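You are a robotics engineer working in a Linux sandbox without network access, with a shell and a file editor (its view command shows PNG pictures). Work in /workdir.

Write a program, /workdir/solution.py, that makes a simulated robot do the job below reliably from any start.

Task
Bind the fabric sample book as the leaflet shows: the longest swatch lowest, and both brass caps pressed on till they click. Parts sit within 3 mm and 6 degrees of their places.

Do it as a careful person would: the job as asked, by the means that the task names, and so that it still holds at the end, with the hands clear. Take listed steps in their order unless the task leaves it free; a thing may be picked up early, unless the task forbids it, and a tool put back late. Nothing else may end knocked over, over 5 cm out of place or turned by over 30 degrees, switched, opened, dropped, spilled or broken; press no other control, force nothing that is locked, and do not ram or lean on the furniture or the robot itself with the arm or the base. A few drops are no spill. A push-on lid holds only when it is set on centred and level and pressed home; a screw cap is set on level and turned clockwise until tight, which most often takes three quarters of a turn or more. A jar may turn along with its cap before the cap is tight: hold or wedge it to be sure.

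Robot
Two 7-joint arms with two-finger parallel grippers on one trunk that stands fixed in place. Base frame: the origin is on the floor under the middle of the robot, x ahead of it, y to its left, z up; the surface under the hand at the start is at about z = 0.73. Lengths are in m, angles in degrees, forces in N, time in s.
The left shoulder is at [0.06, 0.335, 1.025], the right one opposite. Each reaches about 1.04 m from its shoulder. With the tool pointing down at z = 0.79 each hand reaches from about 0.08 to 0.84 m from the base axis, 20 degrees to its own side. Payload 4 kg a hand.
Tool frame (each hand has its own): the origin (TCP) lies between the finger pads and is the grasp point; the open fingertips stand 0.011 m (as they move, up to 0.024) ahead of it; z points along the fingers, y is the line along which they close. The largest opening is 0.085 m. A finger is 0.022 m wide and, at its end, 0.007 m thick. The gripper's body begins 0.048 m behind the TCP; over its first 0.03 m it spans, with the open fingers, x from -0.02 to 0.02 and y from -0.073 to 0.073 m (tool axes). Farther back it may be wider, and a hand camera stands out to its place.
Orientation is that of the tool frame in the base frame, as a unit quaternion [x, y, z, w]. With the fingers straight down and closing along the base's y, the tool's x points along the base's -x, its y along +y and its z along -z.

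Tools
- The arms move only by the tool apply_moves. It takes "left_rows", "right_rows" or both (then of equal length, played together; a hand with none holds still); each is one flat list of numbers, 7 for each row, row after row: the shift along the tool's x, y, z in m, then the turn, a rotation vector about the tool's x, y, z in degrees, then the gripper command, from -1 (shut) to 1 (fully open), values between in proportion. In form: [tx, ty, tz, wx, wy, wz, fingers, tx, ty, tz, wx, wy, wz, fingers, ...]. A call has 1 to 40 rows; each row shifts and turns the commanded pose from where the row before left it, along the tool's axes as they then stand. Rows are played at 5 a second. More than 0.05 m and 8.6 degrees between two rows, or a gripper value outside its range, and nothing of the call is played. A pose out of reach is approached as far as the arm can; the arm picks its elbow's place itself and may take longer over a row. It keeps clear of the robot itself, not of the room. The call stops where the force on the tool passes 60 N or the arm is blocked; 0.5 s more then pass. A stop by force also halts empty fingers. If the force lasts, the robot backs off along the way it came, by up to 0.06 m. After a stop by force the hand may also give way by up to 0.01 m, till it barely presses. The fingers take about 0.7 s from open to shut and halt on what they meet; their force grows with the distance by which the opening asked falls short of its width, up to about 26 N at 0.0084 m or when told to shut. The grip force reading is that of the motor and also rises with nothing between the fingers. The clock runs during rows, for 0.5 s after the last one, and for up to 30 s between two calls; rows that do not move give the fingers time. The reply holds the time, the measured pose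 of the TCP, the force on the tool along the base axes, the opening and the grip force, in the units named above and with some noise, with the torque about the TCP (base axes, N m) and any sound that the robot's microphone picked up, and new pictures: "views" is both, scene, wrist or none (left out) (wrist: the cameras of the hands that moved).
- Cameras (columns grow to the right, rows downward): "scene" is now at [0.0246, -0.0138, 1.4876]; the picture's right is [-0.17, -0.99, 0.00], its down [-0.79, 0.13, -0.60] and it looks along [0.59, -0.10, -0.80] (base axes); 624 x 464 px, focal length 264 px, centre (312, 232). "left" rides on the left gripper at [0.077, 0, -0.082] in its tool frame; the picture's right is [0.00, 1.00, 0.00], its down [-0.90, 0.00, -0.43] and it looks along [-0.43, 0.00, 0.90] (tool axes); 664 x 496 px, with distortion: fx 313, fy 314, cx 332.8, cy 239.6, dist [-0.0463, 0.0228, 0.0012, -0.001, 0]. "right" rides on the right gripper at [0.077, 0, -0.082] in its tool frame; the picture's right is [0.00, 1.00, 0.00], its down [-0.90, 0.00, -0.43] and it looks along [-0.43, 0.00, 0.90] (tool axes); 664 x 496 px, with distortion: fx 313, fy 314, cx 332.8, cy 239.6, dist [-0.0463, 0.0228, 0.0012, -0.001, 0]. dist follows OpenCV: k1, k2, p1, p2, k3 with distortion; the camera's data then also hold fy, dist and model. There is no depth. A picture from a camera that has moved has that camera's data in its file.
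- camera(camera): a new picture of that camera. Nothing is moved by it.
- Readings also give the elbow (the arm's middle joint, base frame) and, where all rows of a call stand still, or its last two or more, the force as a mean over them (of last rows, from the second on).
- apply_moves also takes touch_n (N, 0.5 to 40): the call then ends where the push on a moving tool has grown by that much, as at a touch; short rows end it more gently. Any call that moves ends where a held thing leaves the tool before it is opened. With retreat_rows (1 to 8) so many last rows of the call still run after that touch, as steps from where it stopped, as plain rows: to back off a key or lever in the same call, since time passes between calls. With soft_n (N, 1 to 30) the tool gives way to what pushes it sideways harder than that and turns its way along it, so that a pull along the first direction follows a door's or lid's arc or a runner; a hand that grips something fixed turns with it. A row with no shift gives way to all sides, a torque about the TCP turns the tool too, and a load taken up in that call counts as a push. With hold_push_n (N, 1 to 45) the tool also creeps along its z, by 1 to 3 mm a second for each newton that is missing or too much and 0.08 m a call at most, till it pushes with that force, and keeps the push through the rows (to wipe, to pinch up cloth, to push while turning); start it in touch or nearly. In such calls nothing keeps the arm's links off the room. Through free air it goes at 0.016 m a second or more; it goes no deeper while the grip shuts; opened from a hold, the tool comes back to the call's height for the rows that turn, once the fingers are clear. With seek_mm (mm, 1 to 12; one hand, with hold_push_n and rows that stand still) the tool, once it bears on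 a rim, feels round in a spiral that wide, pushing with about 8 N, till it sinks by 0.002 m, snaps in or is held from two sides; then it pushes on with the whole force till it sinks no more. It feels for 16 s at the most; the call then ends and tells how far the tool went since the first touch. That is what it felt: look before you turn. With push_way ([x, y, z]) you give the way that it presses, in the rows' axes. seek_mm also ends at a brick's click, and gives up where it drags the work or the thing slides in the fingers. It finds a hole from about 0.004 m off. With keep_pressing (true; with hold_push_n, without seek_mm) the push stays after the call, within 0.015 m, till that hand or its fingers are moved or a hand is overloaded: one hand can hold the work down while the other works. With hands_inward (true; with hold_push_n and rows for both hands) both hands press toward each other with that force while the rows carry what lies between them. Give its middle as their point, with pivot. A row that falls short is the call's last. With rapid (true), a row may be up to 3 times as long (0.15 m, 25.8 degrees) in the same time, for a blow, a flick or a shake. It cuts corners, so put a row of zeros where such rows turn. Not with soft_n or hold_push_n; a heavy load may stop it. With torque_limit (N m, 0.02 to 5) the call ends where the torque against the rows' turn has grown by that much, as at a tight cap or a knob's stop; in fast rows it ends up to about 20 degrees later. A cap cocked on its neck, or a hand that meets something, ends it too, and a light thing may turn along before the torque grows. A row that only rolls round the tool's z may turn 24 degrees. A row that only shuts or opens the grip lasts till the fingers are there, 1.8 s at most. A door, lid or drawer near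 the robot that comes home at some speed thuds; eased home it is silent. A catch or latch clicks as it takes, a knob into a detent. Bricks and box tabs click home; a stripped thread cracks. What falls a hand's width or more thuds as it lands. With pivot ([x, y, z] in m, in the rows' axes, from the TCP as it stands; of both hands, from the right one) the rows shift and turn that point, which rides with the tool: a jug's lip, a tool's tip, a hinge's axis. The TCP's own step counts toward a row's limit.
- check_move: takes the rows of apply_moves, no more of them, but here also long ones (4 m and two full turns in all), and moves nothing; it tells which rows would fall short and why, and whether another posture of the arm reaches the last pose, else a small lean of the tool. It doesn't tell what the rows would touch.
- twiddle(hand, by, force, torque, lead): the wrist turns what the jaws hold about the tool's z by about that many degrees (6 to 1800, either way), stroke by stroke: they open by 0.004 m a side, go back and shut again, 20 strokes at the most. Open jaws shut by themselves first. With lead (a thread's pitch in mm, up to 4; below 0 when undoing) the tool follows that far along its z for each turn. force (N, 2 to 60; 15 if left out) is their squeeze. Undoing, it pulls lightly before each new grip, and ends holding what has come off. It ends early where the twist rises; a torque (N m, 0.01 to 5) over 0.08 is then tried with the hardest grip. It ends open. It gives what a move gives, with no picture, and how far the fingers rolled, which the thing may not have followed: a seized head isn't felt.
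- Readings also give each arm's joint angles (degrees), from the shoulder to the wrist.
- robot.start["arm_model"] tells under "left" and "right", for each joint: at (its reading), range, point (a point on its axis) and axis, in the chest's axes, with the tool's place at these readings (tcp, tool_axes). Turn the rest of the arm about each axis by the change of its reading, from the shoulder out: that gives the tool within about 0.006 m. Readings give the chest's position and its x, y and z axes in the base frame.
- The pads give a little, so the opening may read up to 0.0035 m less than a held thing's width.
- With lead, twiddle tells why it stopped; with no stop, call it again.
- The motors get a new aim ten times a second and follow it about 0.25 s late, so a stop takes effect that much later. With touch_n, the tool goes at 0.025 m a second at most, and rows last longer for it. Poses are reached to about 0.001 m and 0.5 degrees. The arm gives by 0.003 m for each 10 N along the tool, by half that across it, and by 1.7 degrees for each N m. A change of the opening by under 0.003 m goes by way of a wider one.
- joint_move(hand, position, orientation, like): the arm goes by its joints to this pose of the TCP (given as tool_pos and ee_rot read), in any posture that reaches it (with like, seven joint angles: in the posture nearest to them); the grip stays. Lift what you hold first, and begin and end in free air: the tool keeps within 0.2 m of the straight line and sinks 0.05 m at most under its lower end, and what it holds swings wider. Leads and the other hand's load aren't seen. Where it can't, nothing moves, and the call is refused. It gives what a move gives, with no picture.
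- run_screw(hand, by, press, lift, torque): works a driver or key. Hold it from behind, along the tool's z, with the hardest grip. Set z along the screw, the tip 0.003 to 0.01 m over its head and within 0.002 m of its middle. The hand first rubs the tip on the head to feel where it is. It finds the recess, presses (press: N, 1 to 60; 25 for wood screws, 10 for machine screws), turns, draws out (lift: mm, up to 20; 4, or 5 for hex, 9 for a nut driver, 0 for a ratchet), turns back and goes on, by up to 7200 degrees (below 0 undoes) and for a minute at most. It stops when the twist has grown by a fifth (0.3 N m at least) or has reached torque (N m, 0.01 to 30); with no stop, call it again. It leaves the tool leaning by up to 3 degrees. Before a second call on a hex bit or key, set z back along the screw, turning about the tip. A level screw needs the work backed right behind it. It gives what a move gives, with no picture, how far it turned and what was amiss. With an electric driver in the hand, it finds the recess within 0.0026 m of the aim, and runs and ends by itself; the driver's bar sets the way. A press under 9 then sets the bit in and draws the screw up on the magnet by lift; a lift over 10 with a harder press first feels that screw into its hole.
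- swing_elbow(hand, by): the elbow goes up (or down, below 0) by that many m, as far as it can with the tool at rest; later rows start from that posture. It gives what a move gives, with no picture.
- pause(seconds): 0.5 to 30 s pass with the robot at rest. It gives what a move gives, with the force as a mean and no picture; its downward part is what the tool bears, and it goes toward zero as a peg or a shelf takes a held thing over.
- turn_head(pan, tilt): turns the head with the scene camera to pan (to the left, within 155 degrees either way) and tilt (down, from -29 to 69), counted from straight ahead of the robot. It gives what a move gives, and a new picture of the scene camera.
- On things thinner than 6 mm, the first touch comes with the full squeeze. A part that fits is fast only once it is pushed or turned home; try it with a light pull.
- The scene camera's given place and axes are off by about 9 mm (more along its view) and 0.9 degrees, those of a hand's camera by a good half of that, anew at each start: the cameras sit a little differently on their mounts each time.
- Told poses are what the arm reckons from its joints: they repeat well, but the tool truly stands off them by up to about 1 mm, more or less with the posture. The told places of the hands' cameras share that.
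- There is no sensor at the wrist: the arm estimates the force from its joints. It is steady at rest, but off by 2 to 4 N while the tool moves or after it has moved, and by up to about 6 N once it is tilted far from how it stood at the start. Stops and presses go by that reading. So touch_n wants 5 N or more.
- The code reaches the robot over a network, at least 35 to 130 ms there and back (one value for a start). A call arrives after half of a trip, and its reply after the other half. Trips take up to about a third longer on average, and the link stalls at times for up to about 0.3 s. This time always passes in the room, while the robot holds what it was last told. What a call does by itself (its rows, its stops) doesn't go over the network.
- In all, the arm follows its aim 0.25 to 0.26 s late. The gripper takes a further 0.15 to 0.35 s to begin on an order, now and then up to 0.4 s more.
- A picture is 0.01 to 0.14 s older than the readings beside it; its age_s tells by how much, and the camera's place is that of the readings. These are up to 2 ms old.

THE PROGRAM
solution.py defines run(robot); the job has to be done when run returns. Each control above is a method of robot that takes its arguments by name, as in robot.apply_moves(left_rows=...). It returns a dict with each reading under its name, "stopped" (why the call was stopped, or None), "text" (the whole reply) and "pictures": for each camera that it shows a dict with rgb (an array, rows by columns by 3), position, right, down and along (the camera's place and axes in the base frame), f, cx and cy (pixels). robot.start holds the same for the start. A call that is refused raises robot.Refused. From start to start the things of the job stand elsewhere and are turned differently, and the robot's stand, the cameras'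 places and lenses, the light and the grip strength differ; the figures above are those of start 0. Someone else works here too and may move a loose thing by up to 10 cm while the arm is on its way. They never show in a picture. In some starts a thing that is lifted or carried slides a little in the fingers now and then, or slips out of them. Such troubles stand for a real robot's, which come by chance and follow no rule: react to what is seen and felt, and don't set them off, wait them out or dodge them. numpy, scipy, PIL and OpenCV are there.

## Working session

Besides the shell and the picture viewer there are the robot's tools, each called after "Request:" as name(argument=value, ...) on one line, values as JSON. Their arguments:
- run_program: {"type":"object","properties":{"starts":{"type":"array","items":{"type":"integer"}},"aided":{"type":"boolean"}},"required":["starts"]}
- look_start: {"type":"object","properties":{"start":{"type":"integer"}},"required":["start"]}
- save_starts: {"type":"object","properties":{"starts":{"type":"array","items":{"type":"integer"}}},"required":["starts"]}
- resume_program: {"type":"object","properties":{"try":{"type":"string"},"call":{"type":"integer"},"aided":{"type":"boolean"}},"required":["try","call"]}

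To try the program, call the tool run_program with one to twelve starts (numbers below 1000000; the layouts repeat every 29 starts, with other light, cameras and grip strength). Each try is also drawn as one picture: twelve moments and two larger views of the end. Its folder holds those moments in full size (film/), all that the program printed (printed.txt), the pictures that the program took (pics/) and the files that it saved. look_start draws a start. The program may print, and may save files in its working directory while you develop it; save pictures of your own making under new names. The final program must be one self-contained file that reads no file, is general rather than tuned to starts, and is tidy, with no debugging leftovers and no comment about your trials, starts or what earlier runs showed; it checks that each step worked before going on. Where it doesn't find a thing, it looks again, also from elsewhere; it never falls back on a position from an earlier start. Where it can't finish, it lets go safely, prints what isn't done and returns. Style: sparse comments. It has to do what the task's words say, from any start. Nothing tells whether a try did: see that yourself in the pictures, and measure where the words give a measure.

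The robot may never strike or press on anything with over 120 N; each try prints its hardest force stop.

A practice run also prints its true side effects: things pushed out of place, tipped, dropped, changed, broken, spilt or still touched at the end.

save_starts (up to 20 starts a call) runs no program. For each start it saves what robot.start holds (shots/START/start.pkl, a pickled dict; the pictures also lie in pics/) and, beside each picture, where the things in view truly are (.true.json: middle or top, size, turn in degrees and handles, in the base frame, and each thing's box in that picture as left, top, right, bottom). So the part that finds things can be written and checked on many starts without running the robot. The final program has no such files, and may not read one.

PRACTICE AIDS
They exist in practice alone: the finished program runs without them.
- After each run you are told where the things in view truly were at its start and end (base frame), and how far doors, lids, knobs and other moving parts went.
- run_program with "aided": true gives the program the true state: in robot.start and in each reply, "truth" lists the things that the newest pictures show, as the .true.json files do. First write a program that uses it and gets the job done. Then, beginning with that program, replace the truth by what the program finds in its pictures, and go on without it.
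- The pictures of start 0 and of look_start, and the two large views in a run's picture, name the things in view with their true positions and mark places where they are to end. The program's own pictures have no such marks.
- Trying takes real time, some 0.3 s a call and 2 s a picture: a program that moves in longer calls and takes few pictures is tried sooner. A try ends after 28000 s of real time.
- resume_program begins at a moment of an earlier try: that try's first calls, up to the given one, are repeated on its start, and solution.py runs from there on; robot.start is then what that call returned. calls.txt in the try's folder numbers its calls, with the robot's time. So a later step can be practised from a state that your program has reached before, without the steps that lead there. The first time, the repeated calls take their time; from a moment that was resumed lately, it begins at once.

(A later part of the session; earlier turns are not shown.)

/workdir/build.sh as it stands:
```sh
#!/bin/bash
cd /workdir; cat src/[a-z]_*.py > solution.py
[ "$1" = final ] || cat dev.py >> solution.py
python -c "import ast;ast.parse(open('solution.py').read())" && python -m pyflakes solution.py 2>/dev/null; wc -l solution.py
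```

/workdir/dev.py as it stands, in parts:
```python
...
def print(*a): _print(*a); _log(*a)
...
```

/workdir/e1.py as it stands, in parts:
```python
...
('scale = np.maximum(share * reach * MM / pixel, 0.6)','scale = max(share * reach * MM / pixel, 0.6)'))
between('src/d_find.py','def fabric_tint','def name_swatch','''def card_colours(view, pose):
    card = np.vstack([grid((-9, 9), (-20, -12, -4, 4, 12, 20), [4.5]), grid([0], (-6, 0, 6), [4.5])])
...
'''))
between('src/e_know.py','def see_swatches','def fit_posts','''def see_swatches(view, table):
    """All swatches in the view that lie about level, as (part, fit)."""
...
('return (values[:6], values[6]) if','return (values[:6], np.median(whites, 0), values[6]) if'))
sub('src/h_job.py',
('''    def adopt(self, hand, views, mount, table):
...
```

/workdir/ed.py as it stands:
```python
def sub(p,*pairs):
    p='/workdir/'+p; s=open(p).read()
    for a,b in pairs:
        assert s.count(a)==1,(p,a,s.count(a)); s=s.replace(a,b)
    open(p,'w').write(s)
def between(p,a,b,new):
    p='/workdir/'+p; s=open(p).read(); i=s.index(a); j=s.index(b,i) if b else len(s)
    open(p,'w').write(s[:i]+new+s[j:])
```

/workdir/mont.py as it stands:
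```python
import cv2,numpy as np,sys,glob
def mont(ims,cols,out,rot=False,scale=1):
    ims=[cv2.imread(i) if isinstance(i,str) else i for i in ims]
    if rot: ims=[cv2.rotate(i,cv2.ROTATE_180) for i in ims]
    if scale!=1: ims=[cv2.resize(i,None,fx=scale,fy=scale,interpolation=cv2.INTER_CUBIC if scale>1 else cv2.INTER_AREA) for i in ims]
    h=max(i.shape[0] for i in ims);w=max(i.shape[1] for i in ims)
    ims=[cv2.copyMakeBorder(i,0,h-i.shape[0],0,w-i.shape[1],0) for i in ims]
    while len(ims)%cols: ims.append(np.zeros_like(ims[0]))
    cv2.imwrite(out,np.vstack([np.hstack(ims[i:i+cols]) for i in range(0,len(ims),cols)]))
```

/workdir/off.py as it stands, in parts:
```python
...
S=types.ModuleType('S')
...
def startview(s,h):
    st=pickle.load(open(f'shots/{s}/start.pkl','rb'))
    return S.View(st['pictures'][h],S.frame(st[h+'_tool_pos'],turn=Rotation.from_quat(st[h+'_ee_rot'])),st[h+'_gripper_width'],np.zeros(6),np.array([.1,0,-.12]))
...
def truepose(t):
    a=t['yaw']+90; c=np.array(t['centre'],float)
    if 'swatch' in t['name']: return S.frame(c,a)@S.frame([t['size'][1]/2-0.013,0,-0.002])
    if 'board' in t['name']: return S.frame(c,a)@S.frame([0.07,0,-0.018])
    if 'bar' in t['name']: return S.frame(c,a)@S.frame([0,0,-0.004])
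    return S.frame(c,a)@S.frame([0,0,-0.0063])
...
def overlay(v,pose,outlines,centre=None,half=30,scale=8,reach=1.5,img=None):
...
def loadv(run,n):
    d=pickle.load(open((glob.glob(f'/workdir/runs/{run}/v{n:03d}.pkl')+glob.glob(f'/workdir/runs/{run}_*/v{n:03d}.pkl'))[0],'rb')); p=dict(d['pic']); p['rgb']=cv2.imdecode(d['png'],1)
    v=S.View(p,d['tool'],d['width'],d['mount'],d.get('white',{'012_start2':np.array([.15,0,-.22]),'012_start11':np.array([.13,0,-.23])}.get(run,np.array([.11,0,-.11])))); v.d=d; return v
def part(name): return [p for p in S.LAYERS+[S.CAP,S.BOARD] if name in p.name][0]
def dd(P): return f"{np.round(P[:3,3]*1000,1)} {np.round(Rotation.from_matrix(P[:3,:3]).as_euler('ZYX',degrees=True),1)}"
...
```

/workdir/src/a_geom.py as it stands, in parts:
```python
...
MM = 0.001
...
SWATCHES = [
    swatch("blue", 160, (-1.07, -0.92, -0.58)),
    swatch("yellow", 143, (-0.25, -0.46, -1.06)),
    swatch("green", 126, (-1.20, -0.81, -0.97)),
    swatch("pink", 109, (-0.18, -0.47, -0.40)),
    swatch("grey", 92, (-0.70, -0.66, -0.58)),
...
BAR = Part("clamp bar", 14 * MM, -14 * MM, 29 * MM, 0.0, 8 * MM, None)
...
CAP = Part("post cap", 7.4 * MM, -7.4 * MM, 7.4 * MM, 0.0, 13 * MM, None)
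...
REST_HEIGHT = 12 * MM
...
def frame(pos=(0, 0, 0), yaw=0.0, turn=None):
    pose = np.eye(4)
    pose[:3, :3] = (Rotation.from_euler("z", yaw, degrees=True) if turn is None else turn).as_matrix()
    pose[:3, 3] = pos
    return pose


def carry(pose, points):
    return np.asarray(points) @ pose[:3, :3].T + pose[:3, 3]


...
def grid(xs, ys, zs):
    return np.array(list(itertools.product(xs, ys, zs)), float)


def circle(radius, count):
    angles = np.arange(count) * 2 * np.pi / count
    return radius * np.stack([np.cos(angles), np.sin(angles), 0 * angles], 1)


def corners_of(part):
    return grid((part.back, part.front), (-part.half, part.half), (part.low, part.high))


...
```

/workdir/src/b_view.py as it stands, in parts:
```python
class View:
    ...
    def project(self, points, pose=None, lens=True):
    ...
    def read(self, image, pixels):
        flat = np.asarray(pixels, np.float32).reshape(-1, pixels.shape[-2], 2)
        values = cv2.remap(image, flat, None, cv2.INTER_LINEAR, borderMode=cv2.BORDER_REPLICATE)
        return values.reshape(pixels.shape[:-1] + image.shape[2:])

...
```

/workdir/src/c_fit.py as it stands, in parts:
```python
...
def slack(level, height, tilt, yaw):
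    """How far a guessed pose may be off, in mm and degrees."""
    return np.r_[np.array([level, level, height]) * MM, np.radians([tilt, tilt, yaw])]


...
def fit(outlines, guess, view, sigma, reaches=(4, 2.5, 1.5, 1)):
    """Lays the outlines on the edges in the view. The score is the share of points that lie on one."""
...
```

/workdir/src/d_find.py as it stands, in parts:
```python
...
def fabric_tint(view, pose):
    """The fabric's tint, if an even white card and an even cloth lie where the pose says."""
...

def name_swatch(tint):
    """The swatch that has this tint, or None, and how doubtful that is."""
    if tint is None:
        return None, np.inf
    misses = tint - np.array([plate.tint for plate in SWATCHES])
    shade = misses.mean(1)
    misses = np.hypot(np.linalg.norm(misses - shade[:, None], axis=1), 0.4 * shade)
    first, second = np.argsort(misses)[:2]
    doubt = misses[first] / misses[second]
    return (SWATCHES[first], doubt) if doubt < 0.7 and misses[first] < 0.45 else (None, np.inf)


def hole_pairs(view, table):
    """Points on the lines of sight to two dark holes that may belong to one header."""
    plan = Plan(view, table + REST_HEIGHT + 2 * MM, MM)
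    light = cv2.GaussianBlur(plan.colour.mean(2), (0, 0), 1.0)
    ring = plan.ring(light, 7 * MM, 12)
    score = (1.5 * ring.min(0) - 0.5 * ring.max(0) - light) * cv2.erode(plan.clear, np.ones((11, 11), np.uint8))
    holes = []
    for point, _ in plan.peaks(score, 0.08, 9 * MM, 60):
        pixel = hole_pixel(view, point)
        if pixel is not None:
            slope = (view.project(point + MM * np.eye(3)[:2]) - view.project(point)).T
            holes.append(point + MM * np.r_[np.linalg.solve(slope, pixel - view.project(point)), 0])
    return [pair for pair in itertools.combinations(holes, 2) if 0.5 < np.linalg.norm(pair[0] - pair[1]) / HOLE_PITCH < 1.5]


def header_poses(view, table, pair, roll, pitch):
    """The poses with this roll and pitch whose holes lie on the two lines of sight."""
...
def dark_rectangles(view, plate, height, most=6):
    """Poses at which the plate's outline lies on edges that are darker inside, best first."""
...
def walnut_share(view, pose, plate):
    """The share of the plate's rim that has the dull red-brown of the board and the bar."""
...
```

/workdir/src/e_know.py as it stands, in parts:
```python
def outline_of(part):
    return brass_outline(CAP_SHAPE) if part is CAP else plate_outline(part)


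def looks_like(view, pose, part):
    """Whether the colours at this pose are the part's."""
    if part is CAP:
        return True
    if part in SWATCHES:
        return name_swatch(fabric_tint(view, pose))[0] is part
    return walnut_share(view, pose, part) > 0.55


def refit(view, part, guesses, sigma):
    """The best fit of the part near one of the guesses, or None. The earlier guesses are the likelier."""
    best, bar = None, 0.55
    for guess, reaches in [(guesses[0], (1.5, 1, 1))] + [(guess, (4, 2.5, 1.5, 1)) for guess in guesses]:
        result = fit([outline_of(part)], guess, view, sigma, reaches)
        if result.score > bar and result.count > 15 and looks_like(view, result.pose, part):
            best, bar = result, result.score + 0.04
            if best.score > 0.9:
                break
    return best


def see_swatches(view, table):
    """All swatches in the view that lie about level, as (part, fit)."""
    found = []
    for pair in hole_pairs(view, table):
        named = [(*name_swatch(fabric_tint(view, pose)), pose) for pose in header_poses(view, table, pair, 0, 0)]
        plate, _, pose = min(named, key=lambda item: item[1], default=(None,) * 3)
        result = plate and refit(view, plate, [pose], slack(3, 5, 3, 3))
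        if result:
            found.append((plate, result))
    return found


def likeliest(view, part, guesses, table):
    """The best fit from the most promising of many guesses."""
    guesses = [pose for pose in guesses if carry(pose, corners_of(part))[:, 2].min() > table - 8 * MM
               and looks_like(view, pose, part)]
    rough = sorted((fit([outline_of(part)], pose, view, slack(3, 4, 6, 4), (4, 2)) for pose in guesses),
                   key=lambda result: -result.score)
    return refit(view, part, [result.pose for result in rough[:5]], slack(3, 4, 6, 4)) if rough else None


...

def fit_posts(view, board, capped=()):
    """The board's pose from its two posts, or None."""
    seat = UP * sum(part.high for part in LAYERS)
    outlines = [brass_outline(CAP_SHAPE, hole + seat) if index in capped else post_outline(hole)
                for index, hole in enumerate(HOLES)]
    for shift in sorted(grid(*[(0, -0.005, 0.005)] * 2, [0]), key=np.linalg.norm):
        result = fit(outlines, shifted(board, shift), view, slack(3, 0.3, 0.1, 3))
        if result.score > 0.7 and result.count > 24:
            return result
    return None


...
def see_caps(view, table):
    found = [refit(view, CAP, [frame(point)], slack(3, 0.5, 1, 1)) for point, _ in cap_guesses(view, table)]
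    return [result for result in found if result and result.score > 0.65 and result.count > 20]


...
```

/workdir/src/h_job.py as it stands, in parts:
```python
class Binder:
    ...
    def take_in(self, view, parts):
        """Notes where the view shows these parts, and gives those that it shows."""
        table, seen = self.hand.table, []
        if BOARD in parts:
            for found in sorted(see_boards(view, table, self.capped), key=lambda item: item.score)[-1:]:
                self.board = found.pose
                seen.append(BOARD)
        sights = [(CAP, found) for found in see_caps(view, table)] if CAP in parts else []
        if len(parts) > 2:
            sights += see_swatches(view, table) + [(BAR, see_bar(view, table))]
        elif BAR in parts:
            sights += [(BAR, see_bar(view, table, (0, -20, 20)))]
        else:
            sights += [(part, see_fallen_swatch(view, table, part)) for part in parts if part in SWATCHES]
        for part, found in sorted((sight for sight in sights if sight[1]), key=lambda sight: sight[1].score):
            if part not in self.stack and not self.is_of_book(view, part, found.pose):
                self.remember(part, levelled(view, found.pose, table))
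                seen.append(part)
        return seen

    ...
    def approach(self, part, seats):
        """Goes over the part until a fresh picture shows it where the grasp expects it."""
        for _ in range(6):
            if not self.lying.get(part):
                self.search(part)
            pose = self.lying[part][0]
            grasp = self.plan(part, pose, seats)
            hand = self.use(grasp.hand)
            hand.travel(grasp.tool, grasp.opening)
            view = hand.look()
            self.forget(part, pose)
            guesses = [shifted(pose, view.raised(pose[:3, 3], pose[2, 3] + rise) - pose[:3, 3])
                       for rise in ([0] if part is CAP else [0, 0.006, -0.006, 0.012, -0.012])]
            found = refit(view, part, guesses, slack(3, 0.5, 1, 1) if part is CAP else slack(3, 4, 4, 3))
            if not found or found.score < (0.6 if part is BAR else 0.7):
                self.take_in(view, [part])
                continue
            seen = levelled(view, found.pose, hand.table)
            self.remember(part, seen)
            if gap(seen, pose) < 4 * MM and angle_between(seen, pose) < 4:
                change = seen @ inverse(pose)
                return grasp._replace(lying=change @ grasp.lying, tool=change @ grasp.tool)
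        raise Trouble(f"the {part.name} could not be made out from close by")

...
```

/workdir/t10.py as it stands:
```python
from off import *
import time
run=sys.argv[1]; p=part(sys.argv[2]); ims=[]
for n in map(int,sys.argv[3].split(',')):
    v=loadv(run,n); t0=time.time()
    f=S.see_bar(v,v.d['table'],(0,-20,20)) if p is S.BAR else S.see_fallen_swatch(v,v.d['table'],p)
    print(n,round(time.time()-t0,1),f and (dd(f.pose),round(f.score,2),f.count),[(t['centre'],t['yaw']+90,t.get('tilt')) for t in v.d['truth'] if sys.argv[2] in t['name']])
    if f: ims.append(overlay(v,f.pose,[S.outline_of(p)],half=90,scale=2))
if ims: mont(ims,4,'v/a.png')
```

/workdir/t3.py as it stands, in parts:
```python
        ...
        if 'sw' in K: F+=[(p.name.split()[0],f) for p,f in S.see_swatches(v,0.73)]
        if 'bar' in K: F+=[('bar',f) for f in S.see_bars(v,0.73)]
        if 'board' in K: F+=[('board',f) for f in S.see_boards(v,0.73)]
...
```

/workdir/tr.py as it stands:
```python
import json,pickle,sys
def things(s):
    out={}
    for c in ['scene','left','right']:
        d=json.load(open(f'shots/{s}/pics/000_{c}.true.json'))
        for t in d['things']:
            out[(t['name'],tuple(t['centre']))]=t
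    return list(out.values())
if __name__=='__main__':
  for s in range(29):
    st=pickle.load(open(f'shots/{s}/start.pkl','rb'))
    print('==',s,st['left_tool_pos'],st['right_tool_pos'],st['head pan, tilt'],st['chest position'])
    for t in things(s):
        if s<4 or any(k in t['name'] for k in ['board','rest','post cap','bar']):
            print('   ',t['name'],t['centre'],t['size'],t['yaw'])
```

```bash
cd /workdir && cat > e2.py <<'E'
from ed import *
between('src/e_know.py','def likeliest','def fit_posts','''def likeliest(view, part, guesses, table, sigma):
    """The best fit from the most promising of many guesses."""
    guesses = [pose for pose in guesses if carry(pose, corners_of(part))[:, 2].min() > table - 8 * MM
               and looks_like(view, pose, part)]
    rough = sorted((fit([outline_of(part)], pose, view, sigma, (4, 2)) for pose in guesses), key=lambda result: -result.score)
    return refit(view, part, [result.pose for result in rough[:5]], sigma) if rough else None


def see_fallen_swatch(view, table, plate):
    """The swatch, at whatever slant it lies, or None."""
    slants = list(itertools.product(range(-72, 73, 12), range(-36, 37, 12)))
    guesses = [pose for pair in hole_pairs(view, table) for slant in slants for pose in header_poses(view, table, pair, *slant)]
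    return likeliest(view, plate, guesses, table, slack(3, 4, 6, 4))


def see_bar(view, table):
    """The bar, or None. Its shadow may draw a first guess aside, and a slant shows only faintly."""
    guesses = [pose @ frame(shift) for pose in dark_rectangles(view, BAR, table + REST_HEIGHT + BAR.high / 2)
               if walnut_share(view, pose, BAR) > 0.3 for shift in grid(*[(0, -0.006, 0.006)] * 2, [BAR.high / 2])]
    found = likeliest(view, BAR, guesses, table, slack(3, 6, 0.5, 4))
    if not found or found.score < 0.7:
        turns = [frame(turn=Rotation.from_rotvec(slant, degrees=True)) for slant in circle(20, 8)]
        slanted = likeliest(view, BAR, [pose @ turn for pose in guesses for turn in turns], table, slack(3, 6, 5, 4))
        if slanted and slanted.score > (found.score + 0.15 if found else 0.7):
            found = slanted
    return found if found and found.score > 0.6 and found.count > 28 else None


''')
sub('src/h_job.py',
('''        if len(parts) > 2:
            sights += see_swatches(view, table) + [(BAR, see_bar(view, table))]
        elif BAR in parts:
            sights += [(BAR, see_bar(view, table, (0, -20, 20)))]
        else:
            sights += [(part, see_fallen_swatch(view, table, part)) for part in parts if part in SWATCHES]
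''','''        sights += [(BAR, see_bar(view, table))] if BAR in parts else []
        wanted = [part for part in parts if part in SWATCHES]
        if wanted:
            sights += see_swatches(view, table)
        if len(wanted) == 1:
            sights.append((wanted[0], see_fallen_swatch(view, table, wanted[0])))
'''),
('else slack(3, 4, 4, 3))','else slack(3, 4, 1 if part is BAR else 4, 3))'))
sub('t10.py',(",(0,-20,20))",")"))
sub('t3.py',("for f in S.see_bars(v,0.73)]","for f in [S.see_bar(v,0.73)] if f]"))
E
python e2.py && ./build.sh && python t10.py 012_start2 bar 186,187,188,189,190,191; python t3.py 'sw,post cap,bar,board'
```

```text
1291 solution.py
186 0.1 ('[614.6  37.5 742.2] [-179.5    0.     0. ]', 0.8, 80) [([0.614, 0.038, 0.746], 0.0, 0)]
187 0.2 ('[614.5  37.5 742.2] [ 0.6  0.  -0. ]', 0.72, 80) [([0.614, 0.038, 0.746], 0.0, 0)]
188 0.2 ('[613.   39.  736.4] [-0.3  0.1  0.1]', 0.91, 80) [([0.614, 0.038, 0.746], 0.0, 0)]
189 0.2 ('[615.5  37.9 739.8] [ 0.5  0.1 -0. ]', 0.79, 80) [([0.614, 0.038, 0.746], 0.0, 0)]
190 0.1 ('[614.3  37.8 741.7] [ 0.5 -0.1 -0.1]', 0.84, 80) [([0.614, 0.038, 0.746], 0.0, 0)]
191 0.4 ('[614.6  37.3 744. ] [0.6 0.  0. ]', 0.69, 80) [([0.614, 0.038, 0.746], 0.0, 0)]
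{('board', 'vis'): 1, ('blue', 'vis'): 28, ('yellow', 'vis'): 42, ('yellow', 'ok'): 39, ('green', 'vis'): 43, ('green', 'ok'): 41, ('pink', 'vis'): 56, ('pink', 'ok'): 57, ('grey', 'vis'): 43, ('grey', 'ok'): 47, ('red', 'vis'): 43, ('red', 'ok'): 43, ('teal', 'vis'): 47, ('teal', 'ok'): 49, ('bar', 'vis'): 43, ('bar', 'ok'): 49, ('post cap', 'vis'): 95, ('post cap', 'ok'): 93, ('board', 'ok'): 10, ('blue', 'ok'): 30} 82.49246144294739
yellow [0.71 0.82 0.95] green [0.66 0.74 0.96] pink [0.71 0.84 0.95] grey [0.72 0.82 0.91] red [0.7 0.8 0.9] teal [0.77 0.82 0.9 ] bar [0.68 0.75 0.84] post cap [0.78 0.93 0.98] board [0.47 0.51 0.68] blue [0.66 0.78 0.9 ] 
miss 16 false 21
```

View /workdir/v/a.png

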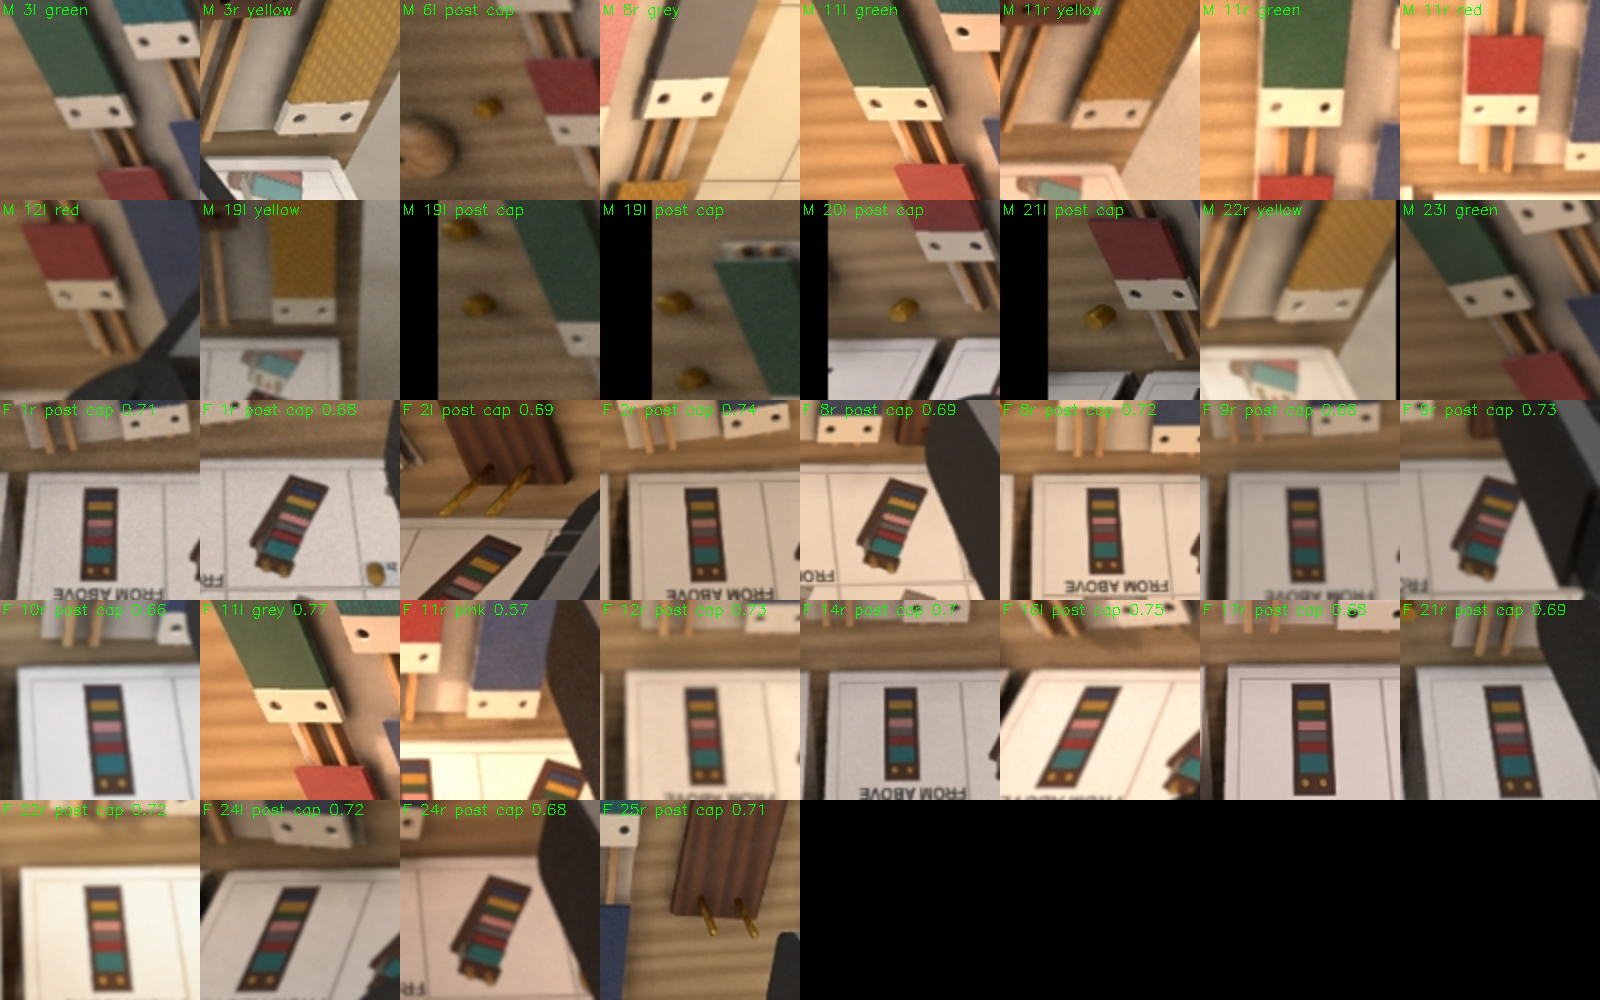

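```bash
cd /workdir && cat > e3.py <<'E'
from ed import *
between('src/d_find.py','def name_swatch','def hole_pairs','''def tint_names(view, pose):
    """The swatches whose tint comes into question at this pose, the likeliest first."""
    tint = fabric_tint(view, pose)
    if tint is None:
        return []
    misses = tint - np.array([plate.tint for plate in SWATCHES])
    shade = misses.mean(1)
    misses = np.hypot(np.linalg.norm(misses - shade[:, None], axis=1), 0.4 * shade)
    return [SWATCHES[index] for index in np.argsort(misses) if misses[index] < min(0.5, 1.6 * misses.min())]


def ends_there(view, pose, plate):
    """Whether the fabric ends at the plate's length; None if that place is out of sight."""
    line = grid([plate.back], np.linspace(-0.02, 0.02, 11), [plate.high / 2])
    inside, outside = (view.project(carry(pose, line + [step, 0, 0])) for step in (4.5 * MM, -4.5 * MM))
    seen = np.minimum(view.read(view.clear, inside), view.read(view.clear, outside)) > 0.99
    if seen.sum() < 6:
        return None
    inside, outside = view.read(view.colour, inside)[seen], view.read(view.colour, outside)[seen]
    return np.median(np.abs(inside - outside).max(1)) > 0.13


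''')
between('src/e_know.py','def looks_like','def see_swatches','''def looks_like(view, pose, part):
    """Whether the colours at this pose may be the part's."""
    if part in SWATCHES:
        return part in tint_names(view, pose)
    return part is CAP or walnut_share(view, pose, part) > 0.55


def is_right_length(view, pose, part):
    """A swatch whose end is hidden has to be plain from its tint."""
    if part not in SWATCHES:
        return True
    ends = ends_there(view, pose, part)
    return tint_names(view, pose)[0] is part if ends is None else ends


def refit(view, part, guesses, sigma):
    """The best fit of the part near one of the guesses, or None. The earlier guesses are the likelier."""
    best, needed = None, 0.55
    for guess, reaches in [(guesses[0], (1.5, 1, 1))] + [(guess, (4, 2.5, 1.5, 1)) for guess in guesses]:
        found = fit([outline_of(part)], guess, view, sigma, reaches)
        if found.score > needed and found.count > 15 and looks_like(view, found.pose, part) \\
                and is_right_length(view, found.pose, part):
            best, needed = found, found.score + 0.04
            if best.score > 0.9:
                break
    return best


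''')
between('src/e_know.py','def see_swatches','def likeliest','''def see_swatches(view, table):
    """All swatches in the view that lie about level, as (part, fit)."""
    found = []
    for pair in hole_pairs(view, table):
        fits = [(plate, refit(view, plate, [pose], slack(3, 5, 3, 3)))
                for pose in header_poses(view, table, pair, 0, 0) for plate in tint_names(view, pose)]
        found += sorted((item for item in fits if item[1] and item[1].score > 0.62), key=lambda item: item[1].score)[-1:]
    return found


''')
sub('src/e_know.py',('result.score > 0.65 and result.count > 20','result.score > 0.77 and result.count > 20'))
E
python e3.py && ./build.sh && python t3.py 'sw,post cap'; python -c "
from tr import things
import pickle
for s in range(29):
    print(s,[(t['name'][:12],t['centre'],t['size']) for t in things(s) if 'leaf' in t['name'] or 'bench' in t['name'] or 'table' in t['name']][:2], max(t['centre'][0] for t in things(s) if 'post cap' in t['name']))" | cut -c1-200 | head -12
```

```text
1306 solution.py
{('blue', 'vis'): 28, ('yellow', 'vis'): 42, ('yellow', 'ok'): 39, ('green', 'vis'): 43, ('green', 'ok'): 44, ('pink', 'vis'): 56, ('pink', 'ok'): 57, ('grey', 'vis'): 43, ('grey', 'ok'): 48, ('red', 'vis'): 43, ('red', 'ok'): 43, ('teal', 'vis'): 47, ('teal', 'ok'): 49, ('post cap', 'vis'): 95, ('post cap', 'ok'): 93, ('blue', 'ok'): 30} 23.656238555908203
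yellow [0.71 0.82 0.95] green [0.66 0.75 0.96] pink [0.71 0.84 0.95] grey [0.72 0.82 0.91] red [0.7 0.8 0.9] teal [0.77 0.82 0.9 ] post cap [0.78 0.93 0.98] blue [0.66 0.78 0.91] 
miss 13 false 1
0 [] 0.514
1 [] 0.759
2 [] 0.596
3 [] 0.521
4 [] 0.654
5 [] 0.522
6 [] 0.692
7 [] 0.581
8 [] 0.674
9 [] 0.549
10 [] 0.767
11 [] 0.527
```

View /workdir/v/a.png

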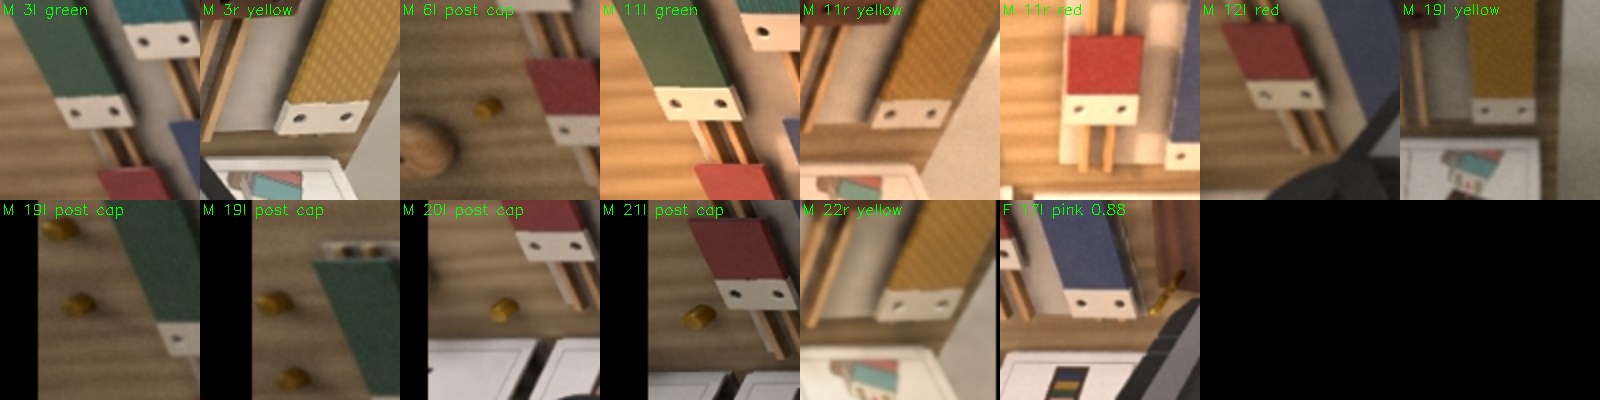

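```bash
cd /workdir && python - <<'E'
from off import *
v=startview(17,'left'); ims=[]
for p,f in S.see_swatches(v,0.73):
    print(p.name,dd(f.pose),f.score,f.count,S.fabric_tint(v,f.pose),[q.name for q in S.tint_names(v,f.pose)],S.ends_there(v,f.pose,p))
    ims.append(overlay(v,f.pose,[S.outline_of(p)],half=100,scale=2))
for t in things(17):
    if 'swatch' in t['name']: print(t['name'],dd(truepose(t)))
mont(ims,4,'v/a.png')
E
```

```text
teal swatch [ 523.7 -102.   738.2] [-0.2 -0.9  3.4] 0.8181818181818182 110 [-1.2170229  -0.67143726 -0.5645709 ] ['teal swatch'] True
green swatch [ 575.8 -175.3  739.9] [ 0.3 -1.   3.5] 0.6724137931034483 116 [-1.0133786 -0.7352772 -0.8430939] ['green swatch'] True
yellow swatch [744.7 168.7 739.8] [ 2.4 -1.7 -0.6] 0.96875 128 [-0.25785255 -0.48984003 -1.1558871 ] ['yellow swatch'] True
pink swatch [580.6  84.  732.9] [ 3.1 -1.   3.7] 0.953125 128 [-0.14772224 -0.4590969  -0.39125967] ['pink swatch'] True
pink swatch [ 732.3 -101.5  739.9] [179.9  -3.6  -2. ] 0.8767123287671232 73 [-0.46440554 -0.60432243 -0.816041  ] ['pink swatch', 'grey swatch', 'yellow swatch'] None
red swatch [ 687.3 -175.7  740.3] [0.9 2.4 2.2] 0.7377049180327869 122 [-0.51136065 -1.1032982  -1.0694404 ] ['red swatch'] True
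grey swatch [560.3 159.8 734.3] [ 2.6 -0.4  0. ] 0.984375 128 [-0.6518965  -0.64564276 -0.5572829 ] ['grey swatch'] True
blue twill swatch [ 735. -107.  742.] [0. 0. 0.]
yellow tweed swatch [749.5 166.  742. ] [2. 0. 0.]
green velvet swatch [ 576. -182.  742.] [0. 0. 0.]
pink linen swatch [578.5  83.4 742. ] [2. 0. 0.]
grey wool swatch [559.  158.2 742. ] [2. 0. 0.]
red canvas swatch [ 690.5 -183.   742. ] [0. 0. 0.]
teal corduroy swatch [ 522. -106.  742.] [0. 0. 0.]
```

View /workdir/v/a.png

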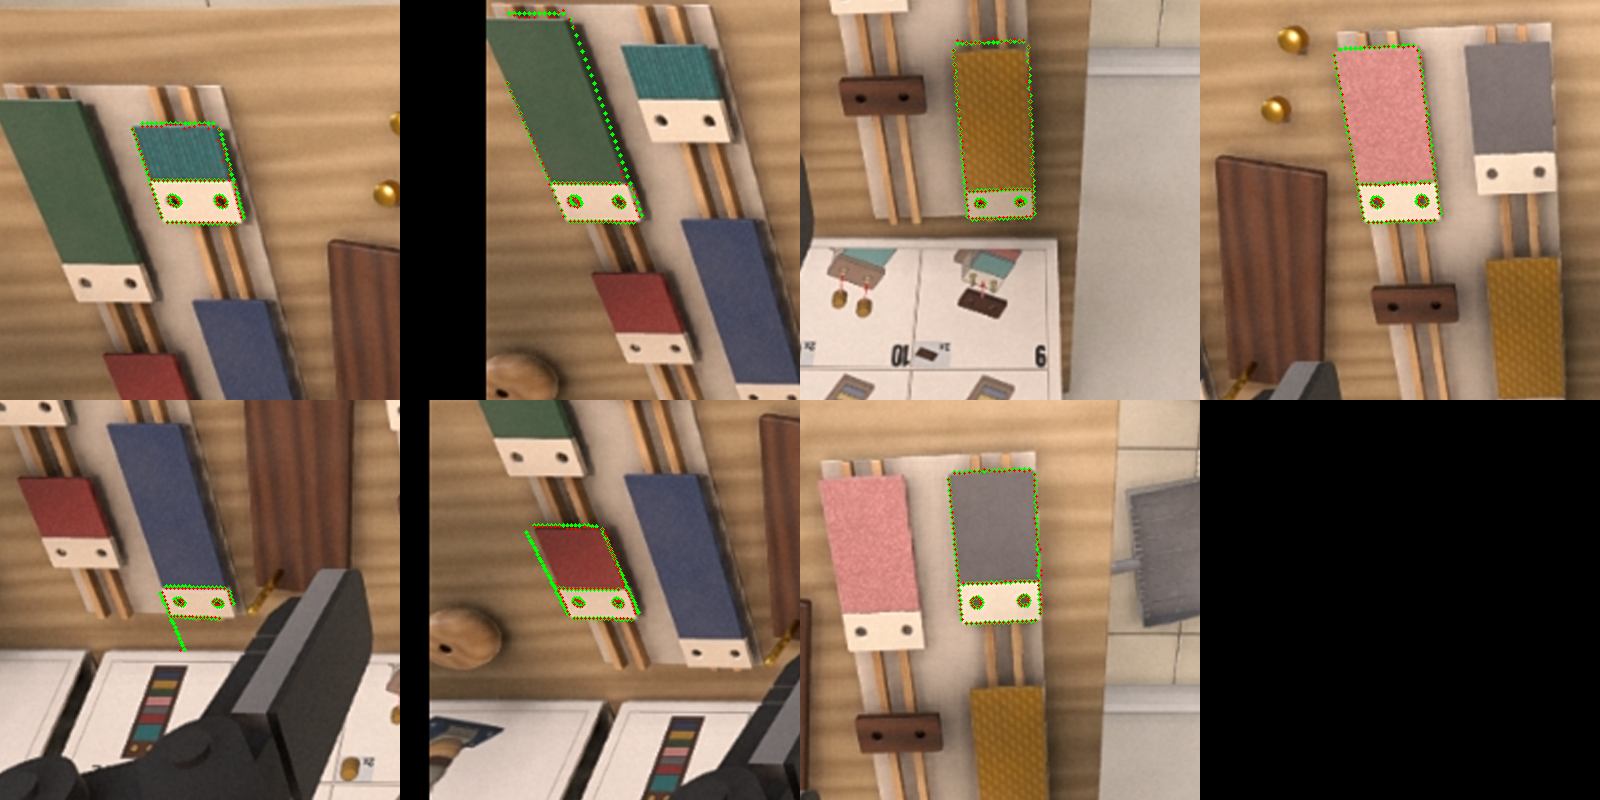

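```bash
cd /workdir && python - <<'E'
from ed import *
sub('src/e_know.py',('return tint_names(view, pose)[0] is part if ends is None else ends','return tint_names(view, pose) == [part] if ends is None else ends'),
('''        found += sorted((item for item in fits if item[1] and item[1].score > 0.62), key=lambda item: item[1].score)[-1:]
''','''        fits = [(plate, result) for plate, result in fits if result and result.score > 0.62]
        found += sorted(fits, key=lambda item: item[1].score ** 2 * item[1].count)[-1:]
'''))
E
./build.sh; python - <<'E'
import os; os.chdir('/workdir')
from off import *
# in-hand and on-stack pictures must still be accepted
for run in ['012_start1','012_start2','012_start3','012_start10','012_start11']:
    bad=[];n_=0
    for n in range(11,45):
        v=loadv(run,n)
        if v.d['load'] and 'swatch' in v.d['load']:
            p=part(v.d['load']); f=S.refit(v,p,[v.tool@v.d['held']],S.slack(3,3,5,2)); n_+=1
            if not f: bad.append((n,p.name,[q.name for q in S.tint_names(v,v.tool@v.d['held'])],S.ends_there(v,v.tool@v.d['held'],p)))
    print(run,n_,bad)
E
```

```text
1307 solution.py
012_start1 14 []
012_start2 14 []
012_start3 14 []
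012_start10 14 []
012_start11 14 []
```

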